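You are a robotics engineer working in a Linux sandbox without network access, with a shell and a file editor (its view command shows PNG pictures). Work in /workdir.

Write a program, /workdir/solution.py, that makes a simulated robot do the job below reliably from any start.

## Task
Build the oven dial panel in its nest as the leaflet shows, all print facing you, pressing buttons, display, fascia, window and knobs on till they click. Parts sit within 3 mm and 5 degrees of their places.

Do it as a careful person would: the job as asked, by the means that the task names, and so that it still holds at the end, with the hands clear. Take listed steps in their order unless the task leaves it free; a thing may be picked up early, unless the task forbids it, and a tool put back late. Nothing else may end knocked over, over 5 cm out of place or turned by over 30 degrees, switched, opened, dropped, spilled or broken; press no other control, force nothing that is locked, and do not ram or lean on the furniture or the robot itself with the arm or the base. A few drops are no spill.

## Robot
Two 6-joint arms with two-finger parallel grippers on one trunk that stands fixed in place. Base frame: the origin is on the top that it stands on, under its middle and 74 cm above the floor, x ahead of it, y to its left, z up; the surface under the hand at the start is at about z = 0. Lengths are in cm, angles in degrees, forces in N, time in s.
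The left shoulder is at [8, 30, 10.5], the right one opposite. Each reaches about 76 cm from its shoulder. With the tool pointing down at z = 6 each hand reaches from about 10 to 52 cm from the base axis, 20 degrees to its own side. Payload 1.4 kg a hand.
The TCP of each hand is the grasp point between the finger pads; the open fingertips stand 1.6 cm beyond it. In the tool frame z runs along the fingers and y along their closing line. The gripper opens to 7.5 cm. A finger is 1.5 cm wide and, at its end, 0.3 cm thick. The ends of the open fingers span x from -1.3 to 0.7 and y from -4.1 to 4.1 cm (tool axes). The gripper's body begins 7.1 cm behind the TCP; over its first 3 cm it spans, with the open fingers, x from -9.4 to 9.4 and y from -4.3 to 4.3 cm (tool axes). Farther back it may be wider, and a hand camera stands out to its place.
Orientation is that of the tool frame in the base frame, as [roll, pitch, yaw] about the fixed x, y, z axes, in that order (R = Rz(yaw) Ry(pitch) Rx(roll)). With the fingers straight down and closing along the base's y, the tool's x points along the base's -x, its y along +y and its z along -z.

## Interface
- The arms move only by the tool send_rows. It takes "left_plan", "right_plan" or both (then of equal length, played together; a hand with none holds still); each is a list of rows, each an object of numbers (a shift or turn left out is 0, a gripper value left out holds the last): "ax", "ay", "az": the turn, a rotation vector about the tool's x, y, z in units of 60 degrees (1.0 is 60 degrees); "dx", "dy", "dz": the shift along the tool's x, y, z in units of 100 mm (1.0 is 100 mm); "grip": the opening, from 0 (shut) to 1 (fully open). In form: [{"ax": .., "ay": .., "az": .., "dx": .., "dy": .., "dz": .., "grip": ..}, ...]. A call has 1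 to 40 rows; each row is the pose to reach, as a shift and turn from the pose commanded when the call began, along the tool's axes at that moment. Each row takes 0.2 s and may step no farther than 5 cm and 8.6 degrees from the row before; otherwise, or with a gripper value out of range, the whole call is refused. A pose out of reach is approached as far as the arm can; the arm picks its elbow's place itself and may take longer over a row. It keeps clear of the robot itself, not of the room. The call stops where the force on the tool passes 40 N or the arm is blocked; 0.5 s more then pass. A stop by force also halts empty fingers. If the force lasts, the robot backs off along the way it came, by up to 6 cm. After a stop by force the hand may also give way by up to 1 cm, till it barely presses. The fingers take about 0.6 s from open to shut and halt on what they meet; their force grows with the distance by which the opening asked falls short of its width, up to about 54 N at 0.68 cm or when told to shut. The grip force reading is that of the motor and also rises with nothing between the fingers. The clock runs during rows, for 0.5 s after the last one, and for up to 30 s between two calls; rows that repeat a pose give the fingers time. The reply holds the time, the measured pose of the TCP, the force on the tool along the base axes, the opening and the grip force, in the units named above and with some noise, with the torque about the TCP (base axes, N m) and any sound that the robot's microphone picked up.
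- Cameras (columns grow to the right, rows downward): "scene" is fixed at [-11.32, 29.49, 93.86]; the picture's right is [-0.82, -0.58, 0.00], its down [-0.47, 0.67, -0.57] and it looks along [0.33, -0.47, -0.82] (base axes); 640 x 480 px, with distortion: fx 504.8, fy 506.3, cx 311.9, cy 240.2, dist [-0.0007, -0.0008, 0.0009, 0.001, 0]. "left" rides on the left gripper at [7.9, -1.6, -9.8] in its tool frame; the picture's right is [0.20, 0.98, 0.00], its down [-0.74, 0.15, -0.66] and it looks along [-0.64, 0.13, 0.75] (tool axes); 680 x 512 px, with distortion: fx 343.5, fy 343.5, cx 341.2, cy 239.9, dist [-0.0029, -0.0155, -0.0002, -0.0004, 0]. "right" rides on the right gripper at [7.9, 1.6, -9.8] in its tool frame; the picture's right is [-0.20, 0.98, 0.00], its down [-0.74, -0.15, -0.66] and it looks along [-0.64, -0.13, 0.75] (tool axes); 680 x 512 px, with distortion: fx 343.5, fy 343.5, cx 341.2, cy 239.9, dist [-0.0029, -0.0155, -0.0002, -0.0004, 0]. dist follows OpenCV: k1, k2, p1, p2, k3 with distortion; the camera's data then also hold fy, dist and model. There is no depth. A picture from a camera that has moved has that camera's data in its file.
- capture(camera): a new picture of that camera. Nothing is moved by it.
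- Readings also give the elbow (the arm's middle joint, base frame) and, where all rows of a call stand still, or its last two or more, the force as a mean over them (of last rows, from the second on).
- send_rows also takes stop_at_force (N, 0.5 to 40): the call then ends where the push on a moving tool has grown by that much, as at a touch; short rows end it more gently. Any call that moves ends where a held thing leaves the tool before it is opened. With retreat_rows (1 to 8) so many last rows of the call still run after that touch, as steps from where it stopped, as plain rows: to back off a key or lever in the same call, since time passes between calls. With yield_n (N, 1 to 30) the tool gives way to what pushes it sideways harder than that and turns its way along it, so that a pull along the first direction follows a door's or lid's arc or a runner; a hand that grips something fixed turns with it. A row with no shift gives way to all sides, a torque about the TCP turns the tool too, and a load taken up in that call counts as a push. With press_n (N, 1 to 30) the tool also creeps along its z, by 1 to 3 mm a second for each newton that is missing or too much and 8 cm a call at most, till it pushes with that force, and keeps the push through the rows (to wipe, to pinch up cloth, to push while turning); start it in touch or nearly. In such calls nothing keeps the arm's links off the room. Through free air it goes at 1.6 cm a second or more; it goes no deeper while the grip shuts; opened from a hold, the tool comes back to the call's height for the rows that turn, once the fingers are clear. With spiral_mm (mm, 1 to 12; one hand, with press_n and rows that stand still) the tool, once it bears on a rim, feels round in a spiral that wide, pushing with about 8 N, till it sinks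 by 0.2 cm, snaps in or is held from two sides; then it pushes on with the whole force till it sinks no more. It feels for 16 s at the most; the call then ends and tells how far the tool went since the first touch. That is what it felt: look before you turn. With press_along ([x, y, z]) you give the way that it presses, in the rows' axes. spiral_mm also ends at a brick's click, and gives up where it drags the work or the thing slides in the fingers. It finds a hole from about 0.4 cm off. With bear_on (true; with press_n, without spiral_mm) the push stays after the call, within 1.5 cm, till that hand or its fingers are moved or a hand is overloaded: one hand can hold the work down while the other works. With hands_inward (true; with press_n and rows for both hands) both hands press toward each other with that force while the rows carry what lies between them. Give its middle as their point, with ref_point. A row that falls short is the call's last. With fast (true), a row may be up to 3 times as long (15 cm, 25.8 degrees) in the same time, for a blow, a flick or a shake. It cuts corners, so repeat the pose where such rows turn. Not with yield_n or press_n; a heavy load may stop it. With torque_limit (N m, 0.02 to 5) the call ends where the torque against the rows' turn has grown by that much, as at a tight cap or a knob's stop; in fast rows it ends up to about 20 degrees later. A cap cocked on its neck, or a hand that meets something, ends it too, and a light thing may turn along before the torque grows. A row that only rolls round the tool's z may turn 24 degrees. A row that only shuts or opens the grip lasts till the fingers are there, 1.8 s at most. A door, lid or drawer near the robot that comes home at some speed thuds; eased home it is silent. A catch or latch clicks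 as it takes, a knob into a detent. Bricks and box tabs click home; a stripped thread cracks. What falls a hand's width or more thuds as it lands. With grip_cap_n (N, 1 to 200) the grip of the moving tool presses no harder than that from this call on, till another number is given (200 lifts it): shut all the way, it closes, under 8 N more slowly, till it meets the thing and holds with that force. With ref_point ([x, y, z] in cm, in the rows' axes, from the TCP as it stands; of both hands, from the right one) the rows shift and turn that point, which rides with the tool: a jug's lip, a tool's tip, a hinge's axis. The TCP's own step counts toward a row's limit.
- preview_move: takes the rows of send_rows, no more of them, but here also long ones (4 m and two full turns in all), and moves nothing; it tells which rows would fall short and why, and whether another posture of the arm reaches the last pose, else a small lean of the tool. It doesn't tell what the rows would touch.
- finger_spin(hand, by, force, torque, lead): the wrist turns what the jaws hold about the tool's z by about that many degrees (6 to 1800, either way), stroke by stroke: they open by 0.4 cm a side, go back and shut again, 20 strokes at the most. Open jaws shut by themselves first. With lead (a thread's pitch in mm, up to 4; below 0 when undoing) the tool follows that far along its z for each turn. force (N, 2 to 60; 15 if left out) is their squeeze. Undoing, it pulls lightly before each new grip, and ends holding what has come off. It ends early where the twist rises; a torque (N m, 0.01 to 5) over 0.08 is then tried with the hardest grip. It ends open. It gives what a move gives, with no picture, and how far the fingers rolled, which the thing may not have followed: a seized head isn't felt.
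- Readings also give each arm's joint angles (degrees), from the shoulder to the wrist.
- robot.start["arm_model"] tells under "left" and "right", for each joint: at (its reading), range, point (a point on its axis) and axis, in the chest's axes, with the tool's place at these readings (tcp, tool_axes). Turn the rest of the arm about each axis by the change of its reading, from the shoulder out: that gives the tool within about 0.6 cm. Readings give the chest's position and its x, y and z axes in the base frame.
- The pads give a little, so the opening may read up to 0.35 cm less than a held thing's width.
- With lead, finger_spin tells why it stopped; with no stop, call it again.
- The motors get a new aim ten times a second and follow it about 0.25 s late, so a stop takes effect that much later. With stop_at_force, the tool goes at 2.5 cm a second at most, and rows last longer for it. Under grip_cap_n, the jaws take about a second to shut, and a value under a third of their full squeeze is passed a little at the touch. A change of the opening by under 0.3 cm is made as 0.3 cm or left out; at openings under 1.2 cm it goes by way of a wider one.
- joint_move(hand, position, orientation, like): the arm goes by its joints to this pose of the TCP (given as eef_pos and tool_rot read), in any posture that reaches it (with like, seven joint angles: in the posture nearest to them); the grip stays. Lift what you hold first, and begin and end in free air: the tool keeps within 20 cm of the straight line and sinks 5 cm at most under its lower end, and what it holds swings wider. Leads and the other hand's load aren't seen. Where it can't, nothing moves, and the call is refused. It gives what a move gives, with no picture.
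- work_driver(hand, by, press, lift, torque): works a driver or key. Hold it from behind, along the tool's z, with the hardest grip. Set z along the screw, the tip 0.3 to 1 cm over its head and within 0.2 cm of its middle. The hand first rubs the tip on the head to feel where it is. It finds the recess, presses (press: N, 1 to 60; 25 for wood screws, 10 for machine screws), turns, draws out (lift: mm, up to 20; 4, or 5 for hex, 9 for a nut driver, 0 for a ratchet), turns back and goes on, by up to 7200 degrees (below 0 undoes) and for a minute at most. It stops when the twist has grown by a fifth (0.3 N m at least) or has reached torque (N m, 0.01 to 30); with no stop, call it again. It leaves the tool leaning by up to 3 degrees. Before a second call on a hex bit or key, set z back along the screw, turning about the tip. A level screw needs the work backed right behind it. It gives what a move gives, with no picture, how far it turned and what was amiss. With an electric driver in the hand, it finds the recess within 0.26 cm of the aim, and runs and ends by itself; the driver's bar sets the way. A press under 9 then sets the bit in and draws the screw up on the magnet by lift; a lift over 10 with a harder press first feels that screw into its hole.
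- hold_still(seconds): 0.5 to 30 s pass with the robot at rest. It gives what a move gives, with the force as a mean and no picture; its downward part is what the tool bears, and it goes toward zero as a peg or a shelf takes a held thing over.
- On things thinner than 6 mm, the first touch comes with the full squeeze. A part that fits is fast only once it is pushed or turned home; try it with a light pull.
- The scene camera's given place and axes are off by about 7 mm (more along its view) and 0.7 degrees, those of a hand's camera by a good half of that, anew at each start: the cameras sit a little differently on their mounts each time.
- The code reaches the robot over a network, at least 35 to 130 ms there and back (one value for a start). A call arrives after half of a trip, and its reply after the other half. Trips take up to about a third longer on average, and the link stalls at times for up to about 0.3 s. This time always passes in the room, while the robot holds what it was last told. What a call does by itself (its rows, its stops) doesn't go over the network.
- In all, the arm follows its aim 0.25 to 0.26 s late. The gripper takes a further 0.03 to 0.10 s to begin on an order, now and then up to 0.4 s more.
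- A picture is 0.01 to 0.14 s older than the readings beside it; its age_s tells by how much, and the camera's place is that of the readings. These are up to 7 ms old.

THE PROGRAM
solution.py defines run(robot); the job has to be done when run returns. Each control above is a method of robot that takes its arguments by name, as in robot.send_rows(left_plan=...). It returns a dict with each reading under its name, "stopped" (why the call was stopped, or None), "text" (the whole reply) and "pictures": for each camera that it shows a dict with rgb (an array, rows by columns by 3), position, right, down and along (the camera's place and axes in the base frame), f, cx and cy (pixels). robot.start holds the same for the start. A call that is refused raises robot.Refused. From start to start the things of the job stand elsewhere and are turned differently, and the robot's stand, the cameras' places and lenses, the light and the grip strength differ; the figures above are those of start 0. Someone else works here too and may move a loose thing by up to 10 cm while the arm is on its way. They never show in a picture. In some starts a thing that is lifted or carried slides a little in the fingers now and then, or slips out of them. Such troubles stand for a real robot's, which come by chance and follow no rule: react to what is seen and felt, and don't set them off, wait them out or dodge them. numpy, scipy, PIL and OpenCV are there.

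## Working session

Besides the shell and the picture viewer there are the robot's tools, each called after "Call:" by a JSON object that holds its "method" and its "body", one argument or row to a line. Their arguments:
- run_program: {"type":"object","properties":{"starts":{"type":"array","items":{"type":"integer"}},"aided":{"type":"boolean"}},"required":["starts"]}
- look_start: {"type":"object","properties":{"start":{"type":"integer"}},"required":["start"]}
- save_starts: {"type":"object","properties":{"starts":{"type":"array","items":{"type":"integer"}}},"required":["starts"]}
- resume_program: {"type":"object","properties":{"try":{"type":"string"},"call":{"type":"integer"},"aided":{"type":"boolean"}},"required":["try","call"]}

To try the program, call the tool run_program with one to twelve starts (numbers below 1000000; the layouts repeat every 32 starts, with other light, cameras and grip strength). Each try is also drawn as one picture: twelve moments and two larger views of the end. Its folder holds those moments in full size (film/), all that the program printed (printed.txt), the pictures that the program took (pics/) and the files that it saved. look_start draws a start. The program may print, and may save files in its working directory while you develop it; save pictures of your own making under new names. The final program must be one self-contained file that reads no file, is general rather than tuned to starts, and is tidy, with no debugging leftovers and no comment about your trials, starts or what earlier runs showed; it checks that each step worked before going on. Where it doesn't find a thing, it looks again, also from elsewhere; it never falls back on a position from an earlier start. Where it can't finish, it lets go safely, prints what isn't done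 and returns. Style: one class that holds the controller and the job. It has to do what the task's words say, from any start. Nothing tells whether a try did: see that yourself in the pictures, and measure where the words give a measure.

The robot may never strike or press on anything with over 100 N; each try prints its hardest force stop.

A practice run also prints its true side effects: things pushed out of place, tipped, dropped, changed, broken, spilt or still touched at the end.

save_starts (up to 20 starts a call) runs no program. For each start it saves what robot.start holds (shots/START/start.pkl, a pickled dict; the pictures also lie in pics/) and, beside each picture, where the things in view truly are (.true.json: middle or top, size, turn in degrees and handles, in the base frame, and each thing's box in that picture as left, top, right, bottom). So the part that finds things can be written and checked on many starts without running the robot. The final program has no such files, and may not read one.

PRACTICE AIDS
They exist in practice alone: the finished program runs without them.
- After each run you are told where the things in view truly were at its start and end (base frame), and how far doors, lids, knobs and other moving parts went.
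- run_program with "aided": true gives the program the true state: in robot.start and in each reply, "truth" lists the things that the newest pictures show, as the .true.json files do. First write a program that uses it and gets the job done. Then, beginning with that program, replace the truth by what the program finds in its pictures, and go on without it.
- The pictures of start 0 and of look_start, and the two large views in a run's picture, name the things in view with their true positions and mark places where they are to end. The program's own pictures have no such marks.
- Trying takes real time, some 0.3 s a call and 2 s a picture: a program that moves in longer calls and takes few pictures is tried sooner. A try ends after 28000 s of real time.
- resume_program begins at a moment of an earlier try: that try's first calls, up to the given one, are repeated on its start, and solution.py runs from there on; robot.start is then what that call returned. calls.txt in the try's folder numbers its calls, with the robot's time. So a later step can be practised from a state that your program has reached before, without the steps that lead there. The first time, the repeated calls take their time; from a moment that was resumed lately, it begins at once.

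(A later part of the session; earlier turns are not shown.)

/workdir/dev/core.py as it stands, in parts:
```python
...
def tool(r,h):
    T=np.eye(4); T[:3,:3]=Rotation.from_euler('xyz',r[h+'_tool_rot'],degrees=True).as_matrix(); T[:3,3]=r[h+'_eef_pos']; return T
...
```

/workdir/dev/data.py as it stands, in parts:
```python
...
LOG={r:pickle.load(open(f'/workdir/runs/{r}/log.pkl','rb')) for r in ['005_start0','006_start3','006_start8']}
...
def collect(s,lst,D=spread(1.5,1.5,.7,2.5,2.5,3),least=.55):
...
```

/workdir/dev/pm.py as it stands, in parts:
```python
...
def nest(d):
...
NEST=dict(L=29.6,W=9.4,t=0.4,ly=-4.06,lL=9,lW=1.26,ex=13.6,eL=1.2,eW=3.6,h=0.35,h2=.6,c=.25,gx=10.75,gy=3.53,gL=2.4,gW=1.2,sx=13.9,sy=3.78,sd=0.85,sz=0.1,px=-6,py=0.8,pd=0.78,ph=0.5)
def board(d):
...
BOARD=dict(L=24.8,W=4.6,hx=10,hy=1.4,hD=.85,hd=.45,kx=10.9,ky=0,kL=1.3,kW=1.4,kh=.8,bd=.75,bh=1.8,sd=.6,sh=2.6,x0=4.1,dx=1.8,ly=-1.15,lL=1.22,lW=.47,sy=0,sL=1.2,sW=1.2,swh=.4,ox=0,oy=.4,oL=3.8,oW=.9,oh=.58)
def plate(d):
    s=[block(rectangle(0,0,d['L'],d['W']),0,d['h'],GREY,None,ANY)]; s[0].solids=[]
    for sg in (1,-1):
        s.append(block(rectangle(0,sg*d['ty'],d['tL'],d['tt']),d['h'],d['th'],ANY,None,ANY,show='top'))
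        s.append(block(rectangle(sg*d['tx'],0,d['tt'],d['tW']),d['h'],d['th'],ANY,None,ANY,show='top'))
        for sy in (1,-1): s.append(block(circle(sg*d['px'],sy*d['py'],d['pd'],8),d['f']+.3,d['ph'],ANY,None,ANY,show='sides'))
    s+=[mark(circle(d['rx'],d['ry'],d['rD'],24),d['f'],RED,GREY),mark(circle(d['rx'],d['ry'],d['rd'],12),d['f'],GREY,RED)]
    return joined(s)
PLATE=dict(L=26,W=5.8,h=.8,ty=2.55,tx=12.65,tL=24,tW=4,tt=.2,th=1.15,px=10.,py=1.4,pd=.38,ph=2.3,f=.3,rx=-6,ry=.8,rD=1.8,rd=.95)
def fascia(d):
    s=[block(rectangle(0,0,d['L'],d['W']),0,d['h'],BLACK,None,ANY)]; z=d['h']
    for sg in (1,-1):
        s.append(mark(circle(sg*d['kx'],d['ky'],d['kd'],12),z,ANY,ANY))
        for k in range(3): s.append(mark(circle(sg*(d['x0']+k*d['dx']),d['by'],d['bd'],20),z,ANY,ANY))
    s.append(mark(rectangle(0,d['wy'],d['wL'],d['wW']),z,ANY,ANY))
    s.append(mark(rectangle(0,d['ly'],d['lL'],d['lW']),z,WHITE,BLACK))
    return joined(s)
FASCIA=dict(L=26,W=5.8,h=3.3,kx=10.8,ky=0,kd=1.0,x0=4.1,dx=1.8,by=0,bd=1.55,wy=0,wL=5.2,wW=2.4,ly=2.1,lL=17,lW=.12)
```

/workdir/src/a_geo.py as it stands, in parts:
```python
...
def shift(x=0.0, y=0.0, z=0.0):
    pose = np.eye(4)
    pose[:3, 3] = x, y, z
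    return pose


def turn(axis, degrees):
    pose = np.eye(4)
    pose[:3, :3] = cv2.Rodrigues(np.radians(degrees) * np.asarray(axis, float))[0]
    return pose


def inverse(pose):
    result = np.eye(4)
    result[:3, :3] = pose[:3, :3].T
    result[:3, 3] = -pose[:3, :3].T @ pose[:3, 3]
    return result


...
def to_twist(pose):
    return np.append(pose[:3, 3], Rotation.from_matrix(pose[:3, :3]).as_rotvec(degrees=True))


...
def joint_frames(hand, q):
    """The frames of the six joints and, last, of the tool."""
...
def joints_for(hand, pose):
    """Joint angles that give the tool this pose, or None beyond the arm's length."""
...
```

Call:
{"method": "run_program", "body": {
  "starts": [0,5],
  "aided": true
}}

```text
start 0: the program ran to its end; ended at 197 s after 136 calls; force stops 0; side effects: none; picture: runs/008_start0/film.png
truly, at the start (base frame, cm): grey back plate middle [15.0, 2.4, 1.4], turned -73.0 degrees; dial board middle [38.5, 13.9, 3.1], turned -93.0 degrees; brass spacer middle [23.8, -42.8, 1.3], turned -82.0 degrees; brass spacer middle [24.4, -46.6, 1.3], turned -82.0 degrees; brass spacer middle [25.0, -50.4, 1.3], turned -82.0 degrees; brass spacer middle [25.5, -54.1, 1.3], turned -82.0 degrees; red button middle [20.4, -55.5, 1.3], turned -82.0 degrees; orange button middle [18.7, -43.6, 1.3], turned -82.0 degrees; yellow button middle [21.6, -63.4, 1.3], turned -82.0 degrees; white button middle [19.9, -51.5, 1.3], turned -82.0 degrees; blue button middle [21.0, -59.4, 1.3], turned -82.0 degrees; green button middle [19.3, -47.6, 1.3], turned -82.0 degrees; silver-topped knob middle [26.1, -58.2, 1.3], turned -82.0 degrees; silver-topped knob middle [26.8, -62.8, 1.3], turned -82.0 degrees; digit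 display middle [58.4, 9.6, 0.6], turned -84.0 degrees; black fascia middle [40.1, -50.0, 1.7], turned 96.0 degrees
truly, at the end (base frame, cm): grey back plate middle [15.0, 2.4, 1.4], turned -73.0 degrees; dial board middle [38.5, 13.9, 3.1], turned -93.0 degrees; brass spacer middle [23.8, -42.8, 1.3], turned -82.0 degrees; red button middle [20.4, -55.5, 1.3], turned -82.0 degrees; yellow button middle [21.6, -63.4, 1.3], turned -82.0 degrees; blue button middle [21.0, -59.4, 1.3], turned -82.0 degrees; silver-topped knob middle [26.8, -62.8, 1.3], turned -82.0 degrees; digit display middle [58.4, 9.6, 0.6], turned -84.0 degrees; black fascia middle [40.1, -50.0, 1.7], turned 96.0 degrees; display window middle [45.1, 9.1, 1.4], turned -93.0 degrees; board rest middle [41.5, 13.8, 0.7], turned -93.0 degrees; leaflet middle [60.7, -17.7, 13.3], turned -91.0 degrees; panel parts tray middle [22.7, -53.1, 0.6], turned -82.0 degrees

start 5: the program ran to its end; ended at 196 s after 136 calls; force stops 0; side effects: none; picture: runs/008_start5/film.png
truly, at the start (base frame, cm): grey back plate middle [21.2, 12.9, 1.4], turned 63.0 degrees; dial board middle [46.9, 24.9, 1.9], turned -65.0 degrees; brass spacer middle [30.6, -41.4, 1.3], turned -89.0 degrees; brass spacer middle [30.7, -45.2, 1.3], turned -89.0 degrees; brass spacer middle [30.8, -49.0, 1.3], turned -89.0 degrees; brass spacer middle [30.9, -52.8, 1.3], turned -89.0 degrees; red button middle [25.7, -53.6, 1.3], turned -89.0 degrees; orange button middle [25.4, -41.6, 1.3], turned -89.0 degrees; yellow button middle [25.9, -61.6, 1.3], turned -89.0 degrees; white button middle [25.6, -49.6, 1.3], turned -89.0 degrees; blue button middle [25.8, -57.6, 1.3], turned -89.0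 degrees; green button middle [25.5, -45.6, 1.3], turned -89.0 degrees; silver-topped knob middle [31.0, -56.9, 1.3], turned -89.0 degrees; silver-topped knob middle [31.1, -61.6, 1.3], turned -89.0 degrees; digit display middle [40.8, -19.5, 0.6], turned 69.0 degrees; black fascia middle [41.6, -47.3, 1.7], turned -87.0 degrees
truly, at the end (base frame, cm): grey back plate middle [21.2, 12.9, 1.4], turned 63.0 degrees; dial board middle [46.9, 24.9, 1.9], turned -65.0 degrees; brass spacer middle [30.6, -41.4, 1.3], turned -89.0 degrees; brass spacer middle [30.7, -45.2, 1.3], turned -89.0 degrees; brass spacer middle [30.8, -49.0, 1.3], turned -89.0 degrees; brass spacer middle [30.9, -52.8, 1.3], turned -89.0 degrees; red button middle [25.7, -53.6, 1.3], turned -89.0 degrees; orange button middle [25.4, -41.6, 1.3], turned -89.0 degrees; yellow button middle [25.9, -61.6, 1.3], turned -89.0 degrees; white button middle [25.6, -49.6, 1.3], turned -89.0 degrees; blue button middle [25.8, -57.6, 1.3], turned -89.0 degrees; green button middle [25.5, -45.6, 1.3], turned -89.0 degrees; silver-topped knob middle [31.0, -56.9, 1.3], turned -89.0 degrees; silver-topped knob middle [31.1, -61.6, 1.3], turned -89.0 degrees; digit display middle [40.8, -19.5, 0.6], turned 69.0 degrees; black fascia middle [41.6, -47.3, 1.7], turned -87.0 degrees
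```

```bash
cd /workdir/dev; cat > t_ctl.py <<'E'
from core import *
import importlib.util
print(importlib.util.find_spec('matplotlib'))
for run in ('008_start0','008_start5'):
    L=pickle.load(open(f'../runs/{run}/ctl.pkl','rb'))
    print(run)
    for i,(tag,aim,r) in enumerate(L[:70]):
        qa=joints_for('right',aim); qm=joints_for('right',tool(r,'right')); j=np.array(r['right_joint angles'])[[0,1,3,4,5,6]]; j[4]-=90
        if i==1: q0=qa
        if i and (run[-1]=='0' or i<28): print(f'{tag:6s}',qa-q0,qa-qm,qm-j if i<4 else '',r['right_wrist_force'])
E
python t_ctl.py
```

```text
None
008_start0
jm     [0. 0. 0. 0. 0. 0.] [ 0.08 -0.93  0.9  -0.05 -0.27 -0.18] [  0.02  -0.01  -0.01   0.     0.47 121.58] [3.7, 1.6, 1.5]
hold   [0. 0. 0. 0. 0. 0.] [ 0.05 -0.66  0.45 -0.   -0.23 -0.25] [ -0.04  -0.08   0.04  -0.05   0.53 121.64] [2.0, -0.1, 0.7]
stair  [0.2  0.25 0.3  0.5  0.5  0.5 ] [ 0.11 -0.38  0.47  0.26  0.11  0.19] [  0.     0.09  -0.08   0.09   0.79 121.8 ] [2.2, 0.7, 0.2]
stair  [0.4 0.5 0.6 1.  1.  1. ] [ 0.18 -0.12  0.18  0.28  0.27  0.22]  [-2.0, -1.2, -0.2]
stair  [0.6  0.75 0.9  1.5  1.5  1.5 ] [0.27 0.16 0.33 0.38 0.26 0.51]  [2.9, 1.4, 1.1]
stair  [0.8 1.  1.2 2.  2.  2. ] [0.19 0.43 0.41 0.49 0.37 0.37]  [2.3, 0.0, 1.8]
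stair  [1.   1.25 1.5  2.5  2.5  2.5 ] [0.2  0.38 0.55 0.32 0.42 0.53]  [0.4, -0.9, 1.0]
stair  [1.2 1.5 1.8 3.  3.  3. ] [0.23 0.5  0.32 0.48 0.48 0.26]  [3.2, 0.6, 2.2]
stair  [1.   1.25 1.5  2.5  2.5  2.5 ] [-0.03  0.16  0.04 -0.04  0.15 -0.16]  [1.5, -1.1, 1.2]
stair  [0.8 1.  1.2 2.  2.  2. ] [-0.02 -0.08 -0.25 -0.42 -0.18 -0.46]  [-2.0, -0.4, -0.4]
stair  [0.6  0.75 0.9  1.5  1.5  1.5 ] [-0.08 -0.35 -0.47 -0.51 -0.27 -0.47]  [-1.9, 0.1, -1.0]
stair  [0.4 0.5 0.6 1.  1.  1. ] [-0.11 -0.57 -0.41 -0.51 -0.34 -0.52]  [-2.4, -0.1, -2.1]
stair  [0.2  0.25 0.3  0.5  0.5  0.5 ] [-0.32 -0.59 -0.42 -0.42 -0.17 -0.28]  [1.2, 0.9, -0.5]
stair  [ 0. -0.  0.  0.  0.  0.] [-0.2  -0.44 -0.55 -0.43 -0.33 -0.3 ]  [-2.4, 0.6, -1.5]
stair  [-0.2  -0.25 -0.3  -0.5  -0.5  -0.5 ] [-0.37 -0.54 -0.45 -0.26 -0.15 -0.23]  [1.2, 1.0, -0.7]
stair  [-0.4 -0.5 -0.6 -1.  -1.  -1. ] [-0.28 -0.67 -0.44 -0.37 -0.29 -0.43]  [-0.1, 0.2, -2.2]
stair  [-0.6  -0.75 -0.9  -1.5  -1.5  -1.5 ] [-0.22 -0.46 -0.63 -0.25 -0.43 -0.3 ]  [-2.0, -0.6, -2.6]
stair  [-0.8 -1.  -1.2 -2.  -2.  -2. ] [-0.31 -0.46 -0.55 -0.37 -0.3  -0.33]  [0.6, 0.5, -1.5]
stair  [-1.   -1.25 -1.5  -2.5  -2.5  -2.5 ] [-0.23 -0.35 -0.64 -0.37 -0.23 -0.44]  [1.8, 2.5, 0.2]
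stair  [-1.2 -1.5 -1.8 -3.  -3.  -3. ] [-0.32 -0.37 -0.65 -0.37 -0.27 -0.28]  [-1.1, -0.1, -2.4]
stair  [-1.   -1.25 -1.5  -2.5  -2.5  -2.5 ] [-0.23 -0.01 -0.31  0.11  0.2   0.23]  [0.0, 0.4, 0.0]
stair  [-0.8 -1.  -1.2 -2.  -2.  -2. ] [-0.06  0.12  0.07  0.3   0.32  0.38]  [-1.7, -1.1, 0.1]
stair  [-0.6  -0.75 -0.9  -1.5  -1.5  -1.5 ] [0.16 0.34 0.36 0.14 0.22 0.3 ]  [-1.1, 0.0, -0.8]
stair  [-0.4 -0.5 -0.6 -1.  -1.  -1. ] [0.22 0.3  0.56 0.13 0.26 0.36]  [-0.4, 0.7, 0.8]
stair  [-0.2  -0.25 -0.3  -0.5  -0.5  -0.5 ] [0.34 0.3  0.56 0.24 0.18 0.55]  [-0.4, -0.6, 1.5]
stair  [ 0. -0.  0.  0.  0.  0.] [0.43 0.34 0.63 0.27 0.25 0.38]  [1.8, -0.1, 2.4]
rand1  [ 0.35  0.82  0.33 -2.61  1.81  0.89] [ 0.2   0.43  0.49 -0.53  0.32  0.38]  [0.7, -1.0, 1.3]
hold   [ 0.35  0.82  0.33 -2.61  1.81  0.89] [ 0.23  0.39  0.46 -0.45  0.32  0.35]  [-0.5, -0.1, 1.4]
rand3  [-0.54  0.58  0.36  0.59  0.06  1.09] [-0.34  0.18  0.26 -0.02 -0.2   0.2 ]  [0.9, 1.5, 1.7]
rand6  [-0.74 -0.16 -0.48  1.2   0.08 -0.58] [-0.08 -0.56 -0.52  0.16 -0.17 -0.74]  [-0.6, 0.5, -1.6]
rand2  [-0.78 -0.26  0.01 -0.55  2.59  2.01] [-0.13 -0.48  0.   -0.15  0.31  0.25]  [2.4, 3.1, 1.9]
rand3  [-2.71 -1.89 -0.17 -0.84  0.43  0.43] [-0.32 -0.69 -0.15 -0.42 -0.5  -0.23]  [0.3, 0.5, -1.6]
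rand6  [ 2.12 -1.11 -0.38  4.09  1.29  1.33] [ 0.08  0.28 -0.35  0.28  0.23  0.34]  [-0.5, -2.4, -0.3]
hold   [ 2.12 -1.11 -0.38  4.09  1.29  1.33] [ 0.13  0.3  -0.32  0.29  0.15  0.29]  [0.2, -1.5, -0.4]
rand3  [-0.51 -1.65  0.17  0.22 -2.45 -1.37] [-0.42 -0.25  0.17 -0.45 -0.16 -0.1 ]  [-1.3, 0.2, -1.7]
rand3  [-0.07 -0.94 -0.1   0.19  0.07 -1.01] [ 0.15  0.28  0.02 -0.27  0.36  0.07]  [-2.0, -0.4, 0.6]
rand6  [ 0.59  0.89  0.32 -1.64  1.46 -1.  ] [ 0.17  0.6   0.3  -0.18  0.51 -0.07]  [1.1, -0.7, 1.4]
rand2  [ 0.88 -1.07  0.91 -0.04 -2.5  -0.63] [ 0.14 -0.52  0.53  0.32 -0.22  0.17]  [3.2, 0.9, 0.5]
rand3  [ 0.05  0.27 -0.98 -2.21  0.4  -0.93] [-0.34  0.27 -0.44 -0.56  0.41 -0.02]  [-3.5, -0.8, -0.3]
hold   [ 0.05  0.27 -0.98 -2.21  0.4  -0.93] [-0.35  0.24 -0.39 -0.58  0.41 -0.01]  [-2.1, -0.8, -1.6]
rand6  [ 0.24  0.76 -1.65  0.51  2.45 -0.6 ] [-0.1   0.4  -0.58  0.28  0.42  0.03]  [-2.0, -1.2, -1.3]
rand2  [-0.81  0.75  0.25  1.79 -0.69 -2.96] [-0.02  0.48  0.51  0.31 -0.56 -0.54]  [2.3, 0.9, 2.0]
rand3  [-0.11 -0.45  0.78  0.39 -3.26 -2.39] [ 0.4  -0.65  0.56 -0.38 -0.59  0.02]  [3.2, 0.5, 1.5]
rand6  [ 0.88  0.68 -0.64 -0.    0.89  0.94] [ 0.35  0.44 -0.55 -0.32  0.29  0.37]  [-1.6, -1.8, -1.8]
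rand1  [ 0.44  0.13 -0.05 -0.26  1.06 -2.25] [-0.16 -0.   -0.02 -0.46  0.4  -0.06]  [1.2, -0.9, 0.9]
hold   [ 0.44  0.13 -0.05 -0.26  1.06 -2.25] [-0.05 -0.02  0.01 -0.51  0.26 -0.07]  [0.6, -1.0, -0.3]
rand3  [-0.07  0.02 -0.71  0.33 -0.65  0.86] [-0.17 -0.12 -0.5   0.03 -0.44  0.36]  [-0.8, 0.1, -1.6]
rand6  [-0.06  0.33  0.61  0.38 -0.88 -1.51] [-0.2   0.13  0.55 -0.03 -0.11 -0.57]  [0.5, -0.2, 1.0]
rand1  [ 0.88 -0.06 -0.34  0.14 -0.19  0.85] [ 0.36 -0.26 -0.38 -0.17  0.19  0.48]  [-0.3, -1.0, -1.8]
rand3  [ 0.02  0.01 -0.36  0.47 -1.03  0.67] [-0.22 -0.14 -0.39  0.09 -0.43 -0.1 ]  [-2.9, -0.6, -2.1]
rand6  [ 0.76 -0.76 -1.23  0.62  2.55 -1.  ] [ 0.19 -0.41 -0.59  0.02  0.47 -0.33]  [0.1, -2.1, -0.4]
hold   [ 0.76 -0.76 -1.23  0.62  2.55 -1.  ] [ 0.2  -0.43 -0.53 -0.02  0.47 -0.35]  [0.9, -0.5, -1.7]
rand2  [-0.63  0.29 -0.42 -0.51 -0.35  0.53] [-0.13  0.55  0.15 -0.43 -0.53  0.24]  [-1.7, 0.5, -0.2]
rand3  [-0.2   0.14 -0.09 -0.84 -0.32 -0.95] [-0.04  0.29  0.25 -0.17 -0.34 -0.61]  [0.8, 0.1, 0.9]
rand6  [ 0.   -0.56 -0.55  1.46 -0.05 -0.05] [ 0.19 -0.34 -0.2   0.35 -0.13  0.26]  [-0.1, 0.3, -0.9]
rand1  [ 0.26 -0.21 -0.11  0.43  0.28 -1.16] [ 0.26 -0.07  0.21 -0.21  0.18 -0.16]  [0.8, -2.3, 1.1]
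rand3  [ 0.42 -0.3  -0.53 -0.9  -0.39  1.63] [ 0.29 -0.21 -0.11 -0.51 -0.36  0.45]  [-1.6, -1.5, -1.5]
hold   [ 0.42 -0.3  -0.53 -0.9  -0.39  1.63] [ 0.25 -0.16 -0.14 -0.45 -0.32  0.49]  [-1.4, -1.3, -0.6]
rand6  [-0.59  0.08 -1.07 -0.    0.9  -0.24] [-0.28  0.22 -0.45  0.06  0.44 -0.54]  [-2.5, 0.0, -0.9]
rand1  [-0.31  0.12  0.35  0.66  1.97  0.21] [-0.04  0.36  0.33  0.25  0.26 -0.08]  [2.7, 2.1, 2.1]
rand3  [-0.3  -0.06 -0.04  0.11 -0.03  0.17] [-0.14  0.11 -0.04 -0.27 -0.26 -0.09]  [-1.8, -0.4, -0.8]
rand6  [-0.84  0.41 -0.29 -1.17  0.64  1.32] [-0.32  0.21 -0.2  -0.42  0.3   0.51]  [-1.6, 0.7, 0.0]
dither [ 0. -0.  0.  0.  0.  0.] [ 0.01 -0.05  0.09  0.01 -0.09 -0.01]  [1.0, 1.1, 0.8]
dither [ 0. -0.  0.  0.  0.  0.] [ 0.14  0.16 -0.04  0.02 -0.04 -0.04]  [-0.6, 0.1, 0.4]
dither [ 0. -0.  0.  0.  0.  0.] [-0.01  0.03  0.02 -0.05  0.    0.11]  [-0.5, 0.9, -0.1]
dither [ 0. -0.  0.  0.  0.  0.] [ 0.1   0.1  -0.14 -0.28 -0.06  0.1 ]  [-1.1, -0.1, -1.9]
dither [ 0. -0.  0.  0.  0.  0.] [ 0.12 -0.1   0.2  -0.23 -0.19 -0.12]  [0.5, -0.3, 0.2]
dither [ 0. -0.  0.  0.  0.  0.] [ 0.08  0.07 -0.04 -0.12 -0.05 -0.08]  [-0.4, 0.2, 0.5]
jm     [-32.39  29.11 -34.68   5.57  -0.   -57.61] [-0.29  0.89 -0.97  0.59  0.17 -0.41]  [-6.8, 0.3, -2.3]
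008_start5
jm     [0. 0. 0. 0. 0. 0.] [ 0.21 -0.73  0.69 -0.15 -0.46  0.59] [ -0.    -0.    -0.1    0.     0.96 120.  ] [2.3, 1.1, 1.1]
hold   [0. 0. 0. 0. 0. 0.] [ 0.16 -0.7   0.63 -0.13 -0.46  0.54] [ -0.05  -0.04  -0.04  -0.02   0.96 120.15] [3.4, 1.5, 1.3]
stair  [0.2  0.25 0.3  0.5  0.5  0.5 ] [ 0.12 -0.46  0.2   0.35 -0.04  0.48] [ -0.01   0.07  -0.01  -0.     1.14 121.21] [3.2, 1.4, 1.6]
stair  [0.4 0.5 0.6 1.  1.  1. ] [ 0.16 -0.18  0.42  0.41  0.31  0.64]  [0.9, -0.2, -0.2]
stair  [0.6  0.75 0.9  1.5  1.5  1.5 ] [0.25 0.07 0.13 0.52 0.31 0.43]  [-0.5, -2.1, 0.1]
stair  [0.8 1.  1.2 2.  2.  2. ] [0.17 0.22 0.4  0.44 0.46 0.29]  [-0.5, -0.8, 0.2]
stair  [1.   1.25 1.5  2.5  2.5  2.5 ] [0.15 0.47 0.07 0.77 0.55 0.58]  [1.1, -0.9, 1.8]
stair  [1.2 1.5 1.8 3.  3.  3. ] [0.21 0.37 0.26 0.5  0.38 0.37]  [1.2, 1.1, 1.2]
stair  [1.   1.25 1.5  2.5  2.5  2.5 ] [ 0.11  0.22 -0.06  0.   -0.07 -0.13]  [-1.0, 0.2, 0.2]
stair  [0.8 1.  1.2 2.  2.  2. ] [-0.06 -0.13 -0.26 -0.31 -0.29 -0.33]  [-0.3, -2.2, -0.6]
stair  [0.6  0.75 0.9  1.5  1.5  1.5 ] [ 0.02 -0.28 -0.56 -0.46 -0.57 -0.69]  [-1.7, -0.1, -1.2]
stair  [0.4 0.5 0.6 1.  1.  1. ] [-0.12 -0.34 -0.76 -0.31 -0.27 -0.8 ]  [-0.7, 1.1, -0.9]
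stair  [0.2  0.25 0.3  0.5  0.5  0.5 ] [-0.02 -0.17 -0.79 -0.42 -0.47 -0.69]  [-0.2, -0.1, -0.8]
stair  [ 0. -0.  0.  0.  0.  0.] [-0.32 -0.44 -0.64 -0.48 -0.3   0.03]  [-0.6, 0.0, -2.5]
stair  [-0.2  -0.25 -0.3  -0.5  -0.5  -0.5 ] [-0.35 -0.39 -0.55 -0.47 -0.47 -0.25]  [-1.4, 0.1, -2.9]
stair  [-0.4 -0.5 -0.6 -1.  -1.  -1. ] [-0.42 -0.51 -0.45 -0.61 -0.34 -0.38]  [-1.7, 0.9, -1.7]
stair  [-0.6  -0.75 -0.9  -1.5  -1.5  -1.5 ] [-0.14 -0.48 -0.71 -0.16 -0.43 -0.38]  [-0.8, 1.9, -1.9]
stair  [-0.8 -1.  -1.2 -2.  -2.  -2. ] [-0.33 -0.51 -0.62 -0.43 -0.18 -0.42]  [1.0, 1.6, -1.1]
stair  [-1.   -1.25 -1.5  -2.5  -2.5  -2.5 ] [ 0.02 -0.55 -0.46 -0.5  -0.58 -0.67]  [-0.3, 0.2, -2.5]
stair  [-1.2 -1.5 -1.8 -3.  -3.  -3. ] [-0.17 -0.59 -0.48 -0.77 -0.33 -0.43]  [-1.5, 0.3, -1.7]
stair  [-1.   -1.25 -1.5  -2.5  -2.5  -2.5 ] [-0.12 -0.02 -0.3  -0.14  0.02  0.03]  [1.5, 1.1, 0.3]
stair  [-0.8 -1.  -1.2 -2.  -2.  -2. ] [0.   0.16 0.03 0.23 0.42 0.52]  [0.4, 0.8, -0.6]
stair  [-0.6  -0.75 -0.9  -1.5  -1.5  -1.5 ] [0.05 0.31 0.29 0.35 0.42 0.5 ]  [-0.3, -1.9, -0.9]
stair  [-0.4 -0.5 -0.6 -1.  -1.  -1. ] [0.26 0.45 0.35 0.41 0.27 0.32]  [-0.3, -0.4, 1.2]
stair  [-0.2  -0.25 -0.3  -0.5  -0.5  -0.5 ] [0.24 0.13 0.26 0.47 0.39 0.45]  [-0.1, -1.6, 0.7]
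stair  [ 0. -0.  0.  0.  0.  0.] [0.19 0.23 0.36 0.61 0.34 0.41]  [0.1, -0.5, -0.2]
rand1  [ 0.35  0.82  0.33 -2.61  1.81  0.89] [ 0.02  0.33  0.42 -0.35  0.55  0.75]  [-1.6, -1.7, 0.9]
```

```bash
cd /workdir/dev; cat > t_ctl.py <<'E'
from core import *
def jac(h,q):
    F=joint_frames(h,q); p=F[-1][:3,3]; J=np.zeros((6,6))
    for i,ax in enumerate((2,1,1,1,0,2)):
        a=F[i][:3,ax]; J[:3,i]=np.cross(a,p-F[i][:3,3])*np.pi/180; J[3:,i]=a
    return J
if __name__=='__main__':
  for run in ('008_start0','008_start5'):
    L=pickle.load(open(f'../runs/{run}/ctl.pkl','rb'))
    for part in (L[1:68],L[68:]):
        E=[];T=[]
        for tag,aim,r in part:
            qa=joints_for('right',aim); qm=joints_for('right',tool(r,'right')); J=jac('right',qm)
            tau=J[:3].T@r['right_wrist_force']*180/np.pi/100+J[3:].T@r['right_moment']; E.append(qa-qm); T.append(tau)
        E=np.array(E);T=np.array(T)
        print(run,'kp',(E*T).sum(0)/(E*E).sum(0)*180/np.pi,'corr',np.array([np.corrcoef(E[:,j],T[:,j])[0,1] for j in range(6)]))
        # play model
        res=[];W=[]
        for j in range(6):
            best=None
            for w in np.arange(.1,1.2,.02):
                e=[]
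                for (t0,a0,r0),(t1,a1,r1) in zip(part,part[1:]):
                    if t1 in('stair',) or t1.startswith('rand'):
                        q0=joints_for('right',tool(r0,'right'))[j]; q1=joints_for('right',tool(r1,'right'))[j]; a=joints_for('right',a1)[j]
                        e.append(q1-np.clip(q0,a-w,a+w))
                s=np.std(e)
                if best is None or s<best[0]: best=s,w,np.mean(e)
            res.append(best)
        print(np.array(res).T)
        print('dither',np.array([tool(r,'right')[:3,3]-a[:3,3] for t,a,r in part if t=='dither']).T)
        print('hold',np.array([tool(b[2],'right')[:3,3]-tool(a[2],'right')[:3,3] for a,b in zip(part,part[1:]) if b[0]=='hold']).T)
E
python t_ctl.py
```

```text
008_start0 kp [-32.22 -18.52 -70.04 -25.93 -16.41  -4.24] corr [-0.6  -0.41 -0.69 -0.36 -0.48 -0.29]
[[ 0.1   0.1   0.1   0.11  0.11  0.15]
 [ 0.24  0.46  0.48  0.32  0.32  0.38]
 [ 0.01  0.03  0.02  0.05 -0.    0.02]]
dither [[ 0.03  0.01 -0.02 -0.16  0.  ]
 [ 0.04 -0.05 -0.   -0.11 -0.  ]
 [ 0.01  0.04  0.02 -0.01  0.04]]
hold [[-0.16  0.02  0.01  0.01 -0.01  0.01  0.01]
 [-0.09  0.    0.01  0.01 -0.01  0.    0.01]
 [-0.08 -0.03  0.01  0.01  0.    0.02  0.01]]
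008_start0 kp [-29.72  -5.95 -72.5   26.67 -10.1   -3.42] corr [-0.67 -0.11 -0.6   0.29 -0.57 -0.51]
[[ 0.09  0.1   0.21  0.16  0.12  0.11]
 [ 0.28  0.7   0.5   0.32  0.34  0.38]
 [ 0.    0.05 -0.02  0.09 -0.   -0.  ]]
dither [[-0.05 -0.01  0.01  0.04  0.01 -0.11  0.04]
 [-0.05  0.08  0.01  0.06 -0.01  0.01  0.  ]
 [ 0.01 -0.03  0.1  -0.    0.02  0.03  0.02]]
hold [[ 0.07  0.   -0.01 -0.01  0.01  0.    0.  ]
 [-0.13  0.01  0.01  0.   -0.01  0.    0.01]
 [ 0.01  0.01 -0.01 -0.01  0.    0.    0.  ]]
008_start5 kp [-23.26 -20.62 -55.86  -9.72 -13.34  -1.15] corr [-0.42 -0.38 -0.62 -0.19 -0.51 -0.13]
[[ 0.14  0.13  0.17  0.17  0.11  0.19]
 [ 0.18  0.38  0.46  0.42  0.4   0.44]
 [-0.01  0.04  0.07  0.03  0.02  0.02]]
dither [[-0.21  0.   -0.06 -0.01 -0.05]
 [-0.   -0.03 -0.03  0.02 -0.04]
 [-0.08  0.03  0.08 -0.05 -0.1 ]]
hold [[-0.02 -0.02  0.    0.05  0.01 -0.01  0.  ]
 [ 0.01 -0.01  0.02  0.01  0.    0.05  0.  ]
 [-0.01 -0.01  0.    0.01  0.01  0.    0.  ]]
008_start5 kp [-30.05  -0.67 -67.03  12.74  -9.22  -4.04] corr [-0.54 -0.02 -0.61  0.16 -0.51 -0.52]
[[ 0.12  0.1   0.19  0.18  0.11  0.13]
 [ 0.22  0.76  0.48  0.42  0.42  0.38]
 [ 0.01  0.05  0.    0.02 -0.    0.01]]
dither [[-0.07  0.06  0.13  0.04  0.07 -0.03  0.05]
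 [ 0.03  0.08  0.03  0.08  0.02 -0.04  0.02]
 [-0.11 -0.06  0.09 -0.32  0.03 -0.13  0.04]]
hold [[ 0.12  0.   -0.02 -0.01  0.01  0.05  0.  ]
 [-0.19  0.    0.01 -0.02 -0.01 -0.05  0.04]
 [ 0.12  0.   -0.01 -0.01  0.   -0.02 -0.01]]
```

```bash
cd /workdir
python - <<'E'
import json,glob,numpy as np
for s in range(32):
    th={}
    for f in glob.glob(f'/workdir/shots/{s}/pics/*.true.json'):
        for t in json.load(open(f))['things']: th[(t['name'],tuple(t['centre']))]=t
    th=list(th.values()); R=s in (0,5,6,10,14,17,19,21,24,26,28,29,31); ax=np.array([6,-30 if R else 30])
    def d(n):
        x=[t for t in th if n in t['name']]
        if not x: return n[:3]+' ?'
        t=x[0]; c=np.array(t['centre']); return f"{n[:3]} {c[0]:.0f},{c[1]:.0f} z{t['foot_top_z'][0]} y{t['yaw']:.0f}"+(f" t{t['tilt']}" if t['tilt'] else '')+f" r{np.linalg.norm(c[:2]-ax):.0f}/{np.linalg.norm(c[:2]-ax*[1,-1]):.0f}"
    sm=[np.linalg.norm(np.array(t['centre'][:2])-ax) for t in th if any(k in t['name'] for k in('button','spacer','knob'))]
    print(s,'R' if R else 'L','|',' | '.join(d(n) for n in('plate','dial board','digit','window','fascia')),'| tray',len(sm),f'{min(sm):.0f}-{max(sm):.0f}' if sm else '')
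E
```

```text
0 R | pla 15,2 z0.0 y-73 r34/29 | dia 38,14 z1.4 y-93 r55/36 | dig 58,10 z-0.5 y-84 t20 r66/56 | win ? | fas 40,-50 z0.0 y96 r40/87 | tray 12 19-39
1 L | pla 16,52 z0.0 y-151 r24/82 | dia 35,61 z1.4 y-89 r42/96 | dig ? | win 43,55 z1.0 y-85 r45/93 | fas 48,-13 z0.0 y85 r60/45 | tray 12 34-55
2 L | pla 17,51 z0.0 y136 r23/81 | dia 43,68 z0.0 y169 t5 r53/105 | dig ? | win 40,50 z1.0 y-91 r40/87 | fas 51,-15 z0.0 y-66 r64/47 | tray 12 33-53
3 L | pla 28,60 z0.0 y93 r37/93 | dia 30,36 z1.5 y-144 r24/70 | dig 10,56 z-0.5 y-37 t20 r27/86 | win 43,50 z1.0 y-90 r42/88 | fas 41,-2 z0.0 y-82 r47/45 | tray 11 21-41
4 L | pla 18,48 z0.0 y-110 r22/79 | dia 35,45 z1.4 y-88 r33/81 | dig 45,56 z-0.5 y170 t24 r47/94 | win 42,41 z1.0 y-88 r38/80 | fas 39,-14 z0.0 y-90 r55/36 | tray 10 41-57
5 R | pla 21,13 z0.0 y63 r46/23 | dia 47,25 z0.0 y-65 t6 r68/41 | dig 41,-20 z-0.5 y69 t20 r36/61 | win ? | fas 42,-47 z0.0 y-87 r40/85 | tray 12 23-40
6 R | pla 22,10 z0.0 y-70 r43/25 | dia 24,-19 z0.0 y-155 t5 r21/52 | dig 63,8 z-0.5 y121 t20 r68/61 | win ? | fas 46,-66 z0.0 y-140 r54/104 | tray 12 19-40
7 L | pla 18,46 z0.0 y-77 r20/77 | dia 22,16 z0.0 y133 t4 r21/48 | dig 31,32 z-0.1 y85 t4 r25/66 | win ? | fas 48,-26 z0.0 y-69 r70/42 | tray 12 43-63
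8 L | pla 16,56 z0.0 y132 r28/87 | dia 27,33 z0.5 y15 t8 r21/66 | dig 34,54 z-0.1 y37 t20 r37/89 | win ? | fas 40,-10 z0.0 y-93 r53/40 | tray 12 33-52
9 L | pla 11,51 z0.0 y116 r21/81 | dia 50,60 z0.0 y88 r53/100 | dig 35,37 z-0.5 y18 t17 r30/73 | win ? | fas 52,-8 z0.0 y163 r60/51 | tray 12 34-53
10 R | pla 21,12 z0.0 y-103 r44/24 | dia 35,12 z1.4 y-92 r51/34 | dig ? | win 41,8 z1.0 y-92 r51/42 | fas 43,-50 z0.0 y-102 r42/88 | tray 12 17-38
11 L | pla 14,57 z0.0 y79 r28/88 | dia 27,36 z1.5 y-177 r22/70 | dig 40,61 z-0.4 y90 t35 r45/97 | win ? | fas 48,-10 z0.0 y3 r58/46 | tray 12 31-47
12 L | pla 19,62 z0.0 y97 r35/93 | dia 32,34 z0.8 y-171 t14 r26/69 | dig ? | win 42,54 z1.0 y-92 r44/92 | fas 52,-9 z0.0 y13 r60/51 | tray 12 29-49
13 L | pla 17,46 z0.0 y-98 r20/77 | dia 37,59 z1.4 y-78 r42/94 | dig 42,21 z-0.5 y123 t20 r37/62 | win ? | fas 52,-16 z0.0 y-52 r65/48 | tray 12 36-56
14 R | pla 16,7 z0.0 y90 r39/25 | dia 31,15 z0.0 y72 t5 r51/30 | dig 12,-14 z-0.5 y161 t20 r17/44 | win ? | fas 17,-78 z0.0 y-2 r49/109 | tray 12 23-43
15 L | pla 18,50 z0.0 y73 r23/80 | dia 34,48 z1.4 y-92 r33/82 | dig 51,48 z-0.5 y118 t20 r48/90 | win ? | fas 53,-26 z0.0 y82 r73/47 | tray 12 42-63
16 L | pla 26,56 z0.0 y-90 r33/88 | dia 18,54 z0.0 y-101 r26/85 | dig 38,46 z0.2 y96 t9 r36/83 | win ? | fas 46,-11 z0.0 y136 r57/44 | tray 12 28-48
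17 R | pla 19,8 z0.0 y107 r41/25 | dia 33,8 z1.4 y-91 r46/35 | dig 55,13 z-0.5 y112 t20 r65/52 | win ? | fas 44,-56 z0.0 y-121 r46/94 | tray 12 17-37
18 L | pla 18,53 z0.0 y-102 r26/84 | dia 46,57 z0.4 y161 t15 r49/96 | dig 38,32 z-0.5 y113 t20 r32/70 | win ? | fas 46,-23 z0.0 y-80 r66/41 | tray 12 43-64
19 R | pla 22,18 z0.0 y90 r50/20 | dia 36,16 z1.4 y-91 r55/33 | dig 48,27 z-0.5 y148 t20 r71/42 | win ? | fas 36,-39 z0.0 y-117 r31/75 | tray 12 12-32
20 L | pla 18,48 z0.0 y73 r22/79 | dia 35,49 z1.4 y-84 r35/84 | dig 54,42 z-0.5 y-81 t20 r50/87 | win ? | fas 52,-23 z0.0 y70 r70/47 | tray 12 46-66
21 R | pla 15,-4 z0.0 y-94 r27/35 | dia 37,4 z1.4 y-96 r46/41 | dig 51,18 z-0.5 y-54 t20 r66/47 | win ? | fas 36,-62 z0.0 y115 r44/97 | tray 12 21-42
22 L | pla 16,60 z0.0 y59 r32/91 | dia 32,33 z0.2 y149 t7 r26/68 | dig 41,59 z-0.1 y-55 t20 r45/95 | win ? | fas 44,-21 z0.0 y-99 r63/39 | tray 12 32-51
23 L | pla 17,58 z0.0 y-66 r30/89 | dia 33,22 z0.0 y-104 t9 r28/59 | dig 54,63 z-0.5 y160 t20 r58/104 | win ? | fas 44,-6 z0.0 y95 r52/45 | tray 12 27-48
24 R | pla 15,3 z0.0 y-93 r34/29 | dia 30,30 z1.4 y-77 r65/24 | dig 60,23 z-0.5 y174 t20 r76/55 | win ? | fas 50,-45 z0.0 y12 r46/87 | tray 12 14-30
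25 L | pla 18,56 z0.0 y94 r28/86 | dia 36,56 z1.4 y-89 r39/91 | dig 53,56 z-0.5 y-103 t20 r54/99 | win ? | fas 45,-5 z0.0 y-142 r52/46 | tray 12 31-50
26 R | pla 17,18 z0.0 y93 r50/16 | dia 41,24 z0.0 y-21 t14 r65/35 | dig 31,-2 z0.7 y-137 t6 r37/41 | win ? | fas 52,-51 z0.0 y-165 r51/93 | tray 12 18-33
27 L | pla 23,45 z0.0 y-66 r23/77 | dia 26,17 z0.8 y-18 r24/51 | dig 44,59 z-0.5 y-119 t24 r48/97 | win ? | fas 40,-20 z0.0 y-67 r60/36 | tray 12 42-63
28 R | pla 20,10 z0.0 y-73 r43/24 | dia 42,17 z0.0 y-171 t3 r59/39 | dig 22,-12 z-0.5 y-67 t25 r24/45 | win ? | fas 45,-67 z0.0 y-89 r54/105 | tray 12 15-35
29 R | pla 22,7 z0.0 y-76 r41/28 | dia 22,-20 z0.0 y124 t4 r19/53 | dig 33,2 z0.3 y-62 t7 r42/39 | win ? | fas 53,-60 z0.0 y53 r56/102 | tray 12 26-42
30 L | pla 10,57 z0.0 y-58 r27/87 | dia 38,59 z1.4 y-96 r43/94 | dig 35,32 z-0.5 y115 t19 r29/68 | win ? | fas 46,-10 z0.0 y20 r57/44 | tray 12 32-53
31 R | pla 23,7 z0.0 y-101 r41/28 | dia 35,7 z1.4 y-90 r47/37 | dig 45,16 z-0.5 y-22 t19 r60/42 | win ? | fas 41,-57 z0.0 y-86 r44/93 | tray 12 23-44
```

```bash
cd /workdir/dev; cat > t_err.py <<'E'
from data import *
BOARD.update(kx=10.6,bd=.9); FASCIA.update(kx=10.6,kd=1.09,lL=16.9)
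sets=[('nest',nest(NEST),'006_start3',range(12,36),shift(28,21,.4)@turn(Z,-90)),('board',board(BOARD),'006_start3',range(46,58),shift(27.2,36.6,1.56)@turn(Z,-119)),
('fascia',fascia(FASCIA),'006_start3',range(58,63),shift(40.6,-1.6,0)@turn(Z,-82)),('fascia',fascia(FASCIA),'005_start0',range(8,16),shift(40.1,-50,0)@turn(Z,96)),('fascia',fascia(FASCIA),'006_start8',range(60,69),shift(40.4,-10,0)@turn(Z,-93)),
('board',board(BOARD),'005_start0',range(29,39),shift(38.5,13.9,1.56)@turn(Z,-93)),('plate',plate(PLATE),'005_start0',range(45,58),shift(15,2.4,0)@turn(Z,-73)),('plate',plate(PLATE),'006_start3',range(36,46),shift(27.7,60.1,0)@turn(Z,93)),('plate',plate(PLATE),'006_start8',range(36,48),shift(15.6,56.1,0)@turn(Z,132))]
out=[]
for n,s,run,idx,W in sets[1:]:
    print(n,run)
    for o in collect(s,[(run,idx,W)],least=.5):
        tag,h,p,r,_=LOG[run][o.i]; T=tool(r,h); m=inverse(T)@o.C; true=W@inverse(o.pose)@inverse(m)
        e=np.append(true[:3,3]-T[:3,3],to_twist(true@inverse(T))[3:])
        print(o.i,h[0],joints_for(h,T).round(),e,round(o.r.share,2) if hasattr(o,'r') else '')
E
cat t_nest.py | head -20; python t_err.py
```

```text
from core import *
exec(open('pm.py').read())
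L=pickle.load(open('/workdir/runs/005_start0/log.pkl','rb'))
M={'left':to_pose([.17,-.05,.62,.35,.39,.21]),'right':to_pose([.08,.15,-.27,.19,.06,.15])}
A=adjoint(np.eye(4))
def mk(i):
    tag,h,p,r,_=L[i]; v=make_view(p,np.ones(3)); nom=inverse(tool(r,h))@cam(p)
    E=inverse(inverse(nom)@M[h]@nom)
    m=nom@to_pose({'left':[.17,-.05,.62,.35,.39,.21],'right':[.08,.15,-.27,.19,.06,.15]}[h])
    cover_gripper(v,h,m,r[h+'_gripper_width']); return v,tool(r,h)@m
def coarse(v,s,g,D,rng=1.5,st=1.):
    best=None
    for dx,dy in product(np.arange(-rng,rng+.1,st),repeat=2):
        f=fit(v,s,g,D,(20,12,6),start=g@shift(dx,dy))
        if best is None or f.count>best.count: best=f
    return best
if __name__=='__main__':
  W=shift(28,-20.3,.4)@turn(Z,-91); obs=[]; s=nest(NEST)
  for i in range(16,29):
    v,C=mk(i); g=inverse(C)@W; D=spread(1.5,1.5,1,3,3,3)
board 006_start3
46 l [13. 18. 99. 75.  0.  1.] [ 0.16  0.72 -0.51  2.34 -3.41  1.87] 
47 l [ 12.  -3. 118.  56.   1.   2.] [ 0.08  0.67  0.05  1.66 -3.27  2.56] 
48 l [-12.   6. 117.  67.  17. -57.] [ 0.26  0.09 -0.1   0.66 -4.82  2.11] 
49 l [  6.  -6. 123.  64.   1. -87.] [ 0.12  0.43  0.21  1.76 -3.42  2.1 ] 
50 l [ 38.   9. 113.  67. -17.  58.] [-0.43  0.98 -0.61  3.14 -1.66  1.52] 
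51 l [ 23.  -2. 119.  64.  -1.  87.] [-0.03  0.93 -0.11  2.71 -2.45  2.25] 
52 l [  2.  -7. 125.  67.  -0.   4.] [ 0.32  0.38 -0.24  1.16 -3.81  2.09] 
53 l [-30.  -8. 130.  70.  15. -49.] [ 0.32 -0.51 -0.21 -0.95 -4.85  1.95] 
54 l [ 35.  -4. 127.  69. -14.  52.] [-0.42  0.92 -0.66  3.22 -2.08  0.17] 
55 l [19. 24. 89. 72. -1.  2.] [-0.02  0.55 -0.38  2.42 -3.    0.92] 
56 l [ -1.  21.  99.  69.  18. -63.] [ 0.06  0.04 -0.05  1.37 -4.24  0.72] 
57 l [ 38.  23.  94.  70. -17.  64.] [-0.37  0.79 -0.55  2.47 -2.11  0.43] 
fascia 006_start3
58 r [40. 47. 46. 77.  1. -1.] [-0.21  0.74  0.01  0.22 -3.34  1.55] 
59 r [ 35.  45.  55.  80.  -0. -90.] [-0.51  0.63 -0.13  0.21 -3.27  2.01] 
60 r [44. 39. 63. 78. -0. 89.] [-0.21  1.05  0.07  0.55 -2.84  1.56] 
61 r [ 15.  43.  61.  82.  18. -67.] [-0.4   0.23 -0.34 -0.24 -3.76  2.04] 
62 r [ 45.  42.  66.  80. -17.  67.] [-0.21  1.03 -0.06  0.78 -3.13  1.58] 
fascia 005_start0
8 r [-20.  44.  59.  83. -23.  71.] [ 0.08  0.1  -0.58  3.17  0.12  0.4 ] 
9 r [-28.  45.  48.  87.  -1.  -1.] [ 0.28  0.21 -0.12  3.17  1.1   1.01] 
10 r [-37.  30.  76.  75.  -0. -93.] [ 0.16  0.43 -0.15  3.18 -0.43  0.89] 
11 r [-29.  16.  92.  52.  -0.  -3.] [-0.05  0.16 -0.31  2.57  0.19  1.06] 
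12 r [-24.  23.  84.  72.  -0.  93.] [ 0.03  0.25 -0.35  2.72 -0.24  0.5 ] 
13 r [-21.  32.  74.  74.   0.  -0.] [ 0.08  0.06 -0.05  2.74 -0.05  0.63] 
14 r [-41.  32.  82.  75.  23. -68.] [ 0.41  0.21  0.18  2.65 -1.46  0.49] 
15 r [ -1.  29.  87.  74. -22.  66.] [ 0.04 -0.02 -0.42  2.24  1.42 -0.06] 
fascia 006_start8
60 r [31. 31. 72. 67.  1. -1.] [-0.2   0.6   0.14  0.8  -3.42 -2.89] 
61 r [ 15.  41.  67.  79.  18. -68.] [-0.04  0.33 -0.22 -1.23 -3.74 -2.19] 
62 r [ 24.  31.  77.  72.   1. -89.] [ 0.14  0.3   0.06  0.01 -4.05 -2.79] 
63 r [ 47.  36.  74.  78. -19.  66.] [-0.4   0.61  0.06  1.72 -4.04 -2.64] 
64 r [36. 28. 81. 72. -1. 89.] [-0.26  0.48  0.22  0.63 -3.3  -2.63] 
65 r [20. 34. 72. 78.  1. -0.] [-0.09  0.49 -0.17 -0.37 -3.9  -2.48] 
66 r [  2.  33.  81.  75.  18. -66.] [-0.02 -0.05 -0.28 -1.12 -3.   -2.09] 
67 r [ 37.  29.  85.  74. -17.  64.] [-0.26  0.48  0.09  1.19 -3.58 -2.62] 
68 r [ 54.  47.  54.  86. -19.  69.] [-0.47  0.76  0.04  2.31 -3.4  -2.45] 
board 005_start0
29 l [-16.  38.  66.  85.  -0.   1.] [ 0.05 -0.25 -0.26 -0.3  -2.25  1.1 ] 
30 l [-38.  26.  93.  73.  22. -65.] [-0.28 -0.2  -0.16 -1.04 -2.53  1.26] 
31 l [  5.  27.  89.  73. -23.  66.] [ 0.03 -0.04 -0.13  1.05 -2.04  0.73] 
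32 l [-27.  34.  65.  80.  -1.   2.] [-0.07 -0.28 -0.08 -0.6  -1.8   1.31] 
33 l [-45.  40.  69.  87.  19. -49.] [-0.28 -0.29 -0.29 -1.51 -2.61  1.26] 
34 l [-33.  18.  92.  71.   1. -94.] [-0.26 -0.24  0.01 -0.65 -2.07  0.97] 
35 l [-28.   7. 102.  50.   0.   1.] [-0.28 -0.37  0.17 -0.8  -1.63  0.77] 
36 l [-20.  20.  88.  71.  -0.  93.] [ 0.02 -0.32  0.04 -0.06 -2.41  0.91] 
37 l [-55.  36.  75.  78.  23. -69.] [-0.31 -0.27 -0.15 -1.83 -1.72  1.23] 
38 l [-19.  41.  66.  81. -23.  70.] [ 0.07 -0.27 -0.23  0.12 -1.49  0.82] 
plate 005_start0
skip 005_start0 49 0.45
skip 005_start0 50 0.36
skip 005_start0 51 0.36
skip 005_start0 53 0.42
skip 005_start0 55 0.47
skip 005_start0 56 0.38
skip 005_start0 57 0.41
45 l [-73.  24.  95.  81.  -1.   2.] [-0.38 -0.53 -0.67 -1.61 -1.35  0.59] 
46 l [-84.  20. 101.  80.   6. -15.] [-0.77 -0.5  -0.84 -1.31 -3.33  0.63] 
47 l [-42.   8. 118.  68. -21.  56.] [ 0.13 -0.45  1.07 -1.08 -0.18  0.26] 
48 l [-73.  30.  81.  82.  -1.   3.] [-0.45 -0.71 -0.43 -0.89 -1.19  0.82] 
52 l [-75.  -9. 121.  50.   1.   2.] [-0.76 -0.47 -0.31 -1.44 -1.89  0.25] 
54 l [-64.   8. 107.  66.  -1.  93.] [-0.33 -0.64 -0.2  -1.04 -2.18  0.57] 
plate 006_start3
36 l [52. 23. 87. 60.  0.  1.] [-0.31  1.2  -0.14  1.76 -0.55  0.66] 
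37 l [ 37.  31.  84.  72.  17. -65.] [-0.05  1.03  0.42  0.62 -0.17  0.61] 
38 l [ 49.  22.  93.  66.   2. -91.] [0.13 0.98 0.83 1.5  5.65 0.23] 
39 l [ 71.  34.  80.  74. -19.  66.] [-1.69 -0.23  0.56  2.89 -5.01  0.46] 
40 l [59. 27. 86. 68. -1. 91.] [ -1.42   1.52   1.79   3.46 -13.53   1.12] 
41 l [ 45.  45.  61.  81.  19. -68.] [-0.09  0.43  0.69  3.2   0.3   0.69] 
42 l [ 75.  53.  47.  87. -18.  69.] [-0.22  0.92  0.62  2.94  6.39 -0.18] 
43 l [44. 24. 91. 71. -1.  2.] [-0.25  1.06 -0.28  1.05  0.43  0.14] 
44 l [ 24.  19. 103.  68.  18. -63.] [0.27 0.54 0.14 2.6  0.51 0.65] 
45 l [ 64.  22.  97.  69. -17.  64.] [ -2.05   1.04  -1.13   1.92 -12.11   0.4 ] 
plate 006_start8
skip 006_start8 40 0.46
skip 006_start8 42 0.47
skip 006_start8 44 0.47
skip 006_start8 46 0.46
36 l [68. 25. 91. 76. -0.  1.] [ 0.11  0.2  -0.15  1.8  -0.24  0.43] 
37 l [ 68.   5. 110.  55.   0.   2.] [ 1.21 -0.48  0.19 -4.77  3.68  0.68] 
38 l [ 47.  11. 110.  66.  17. -59.] [-0.15  0.4   0.37 -1.14 -0.97  0.65] 
39 l [ 63.   2. 117.  63.   1. -89.] [ 0.03  0.08 -0.57 -0.67 -1.72  0.37] 
41 l [ 76.   6. 112.  63.  -1.  89.] [-0.46  0.29 -0.19 -0.31 -2.43  1.07] 
43 l [ 63.  22.  99.  69.  18. -64.] [-0.18  0.29 -0.01  0.71 -0.52  0.91] 
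45 l [ 53.  10. 108.  67.  -1.   2.] [ 0.34  0.37  1.15 -6.68  1.16  0.34] 
47 l [ 76.  10. 112.  66. -17.  59.] [-0.72 -0.58  1.18  6.86 -9.35  0.33] 
```

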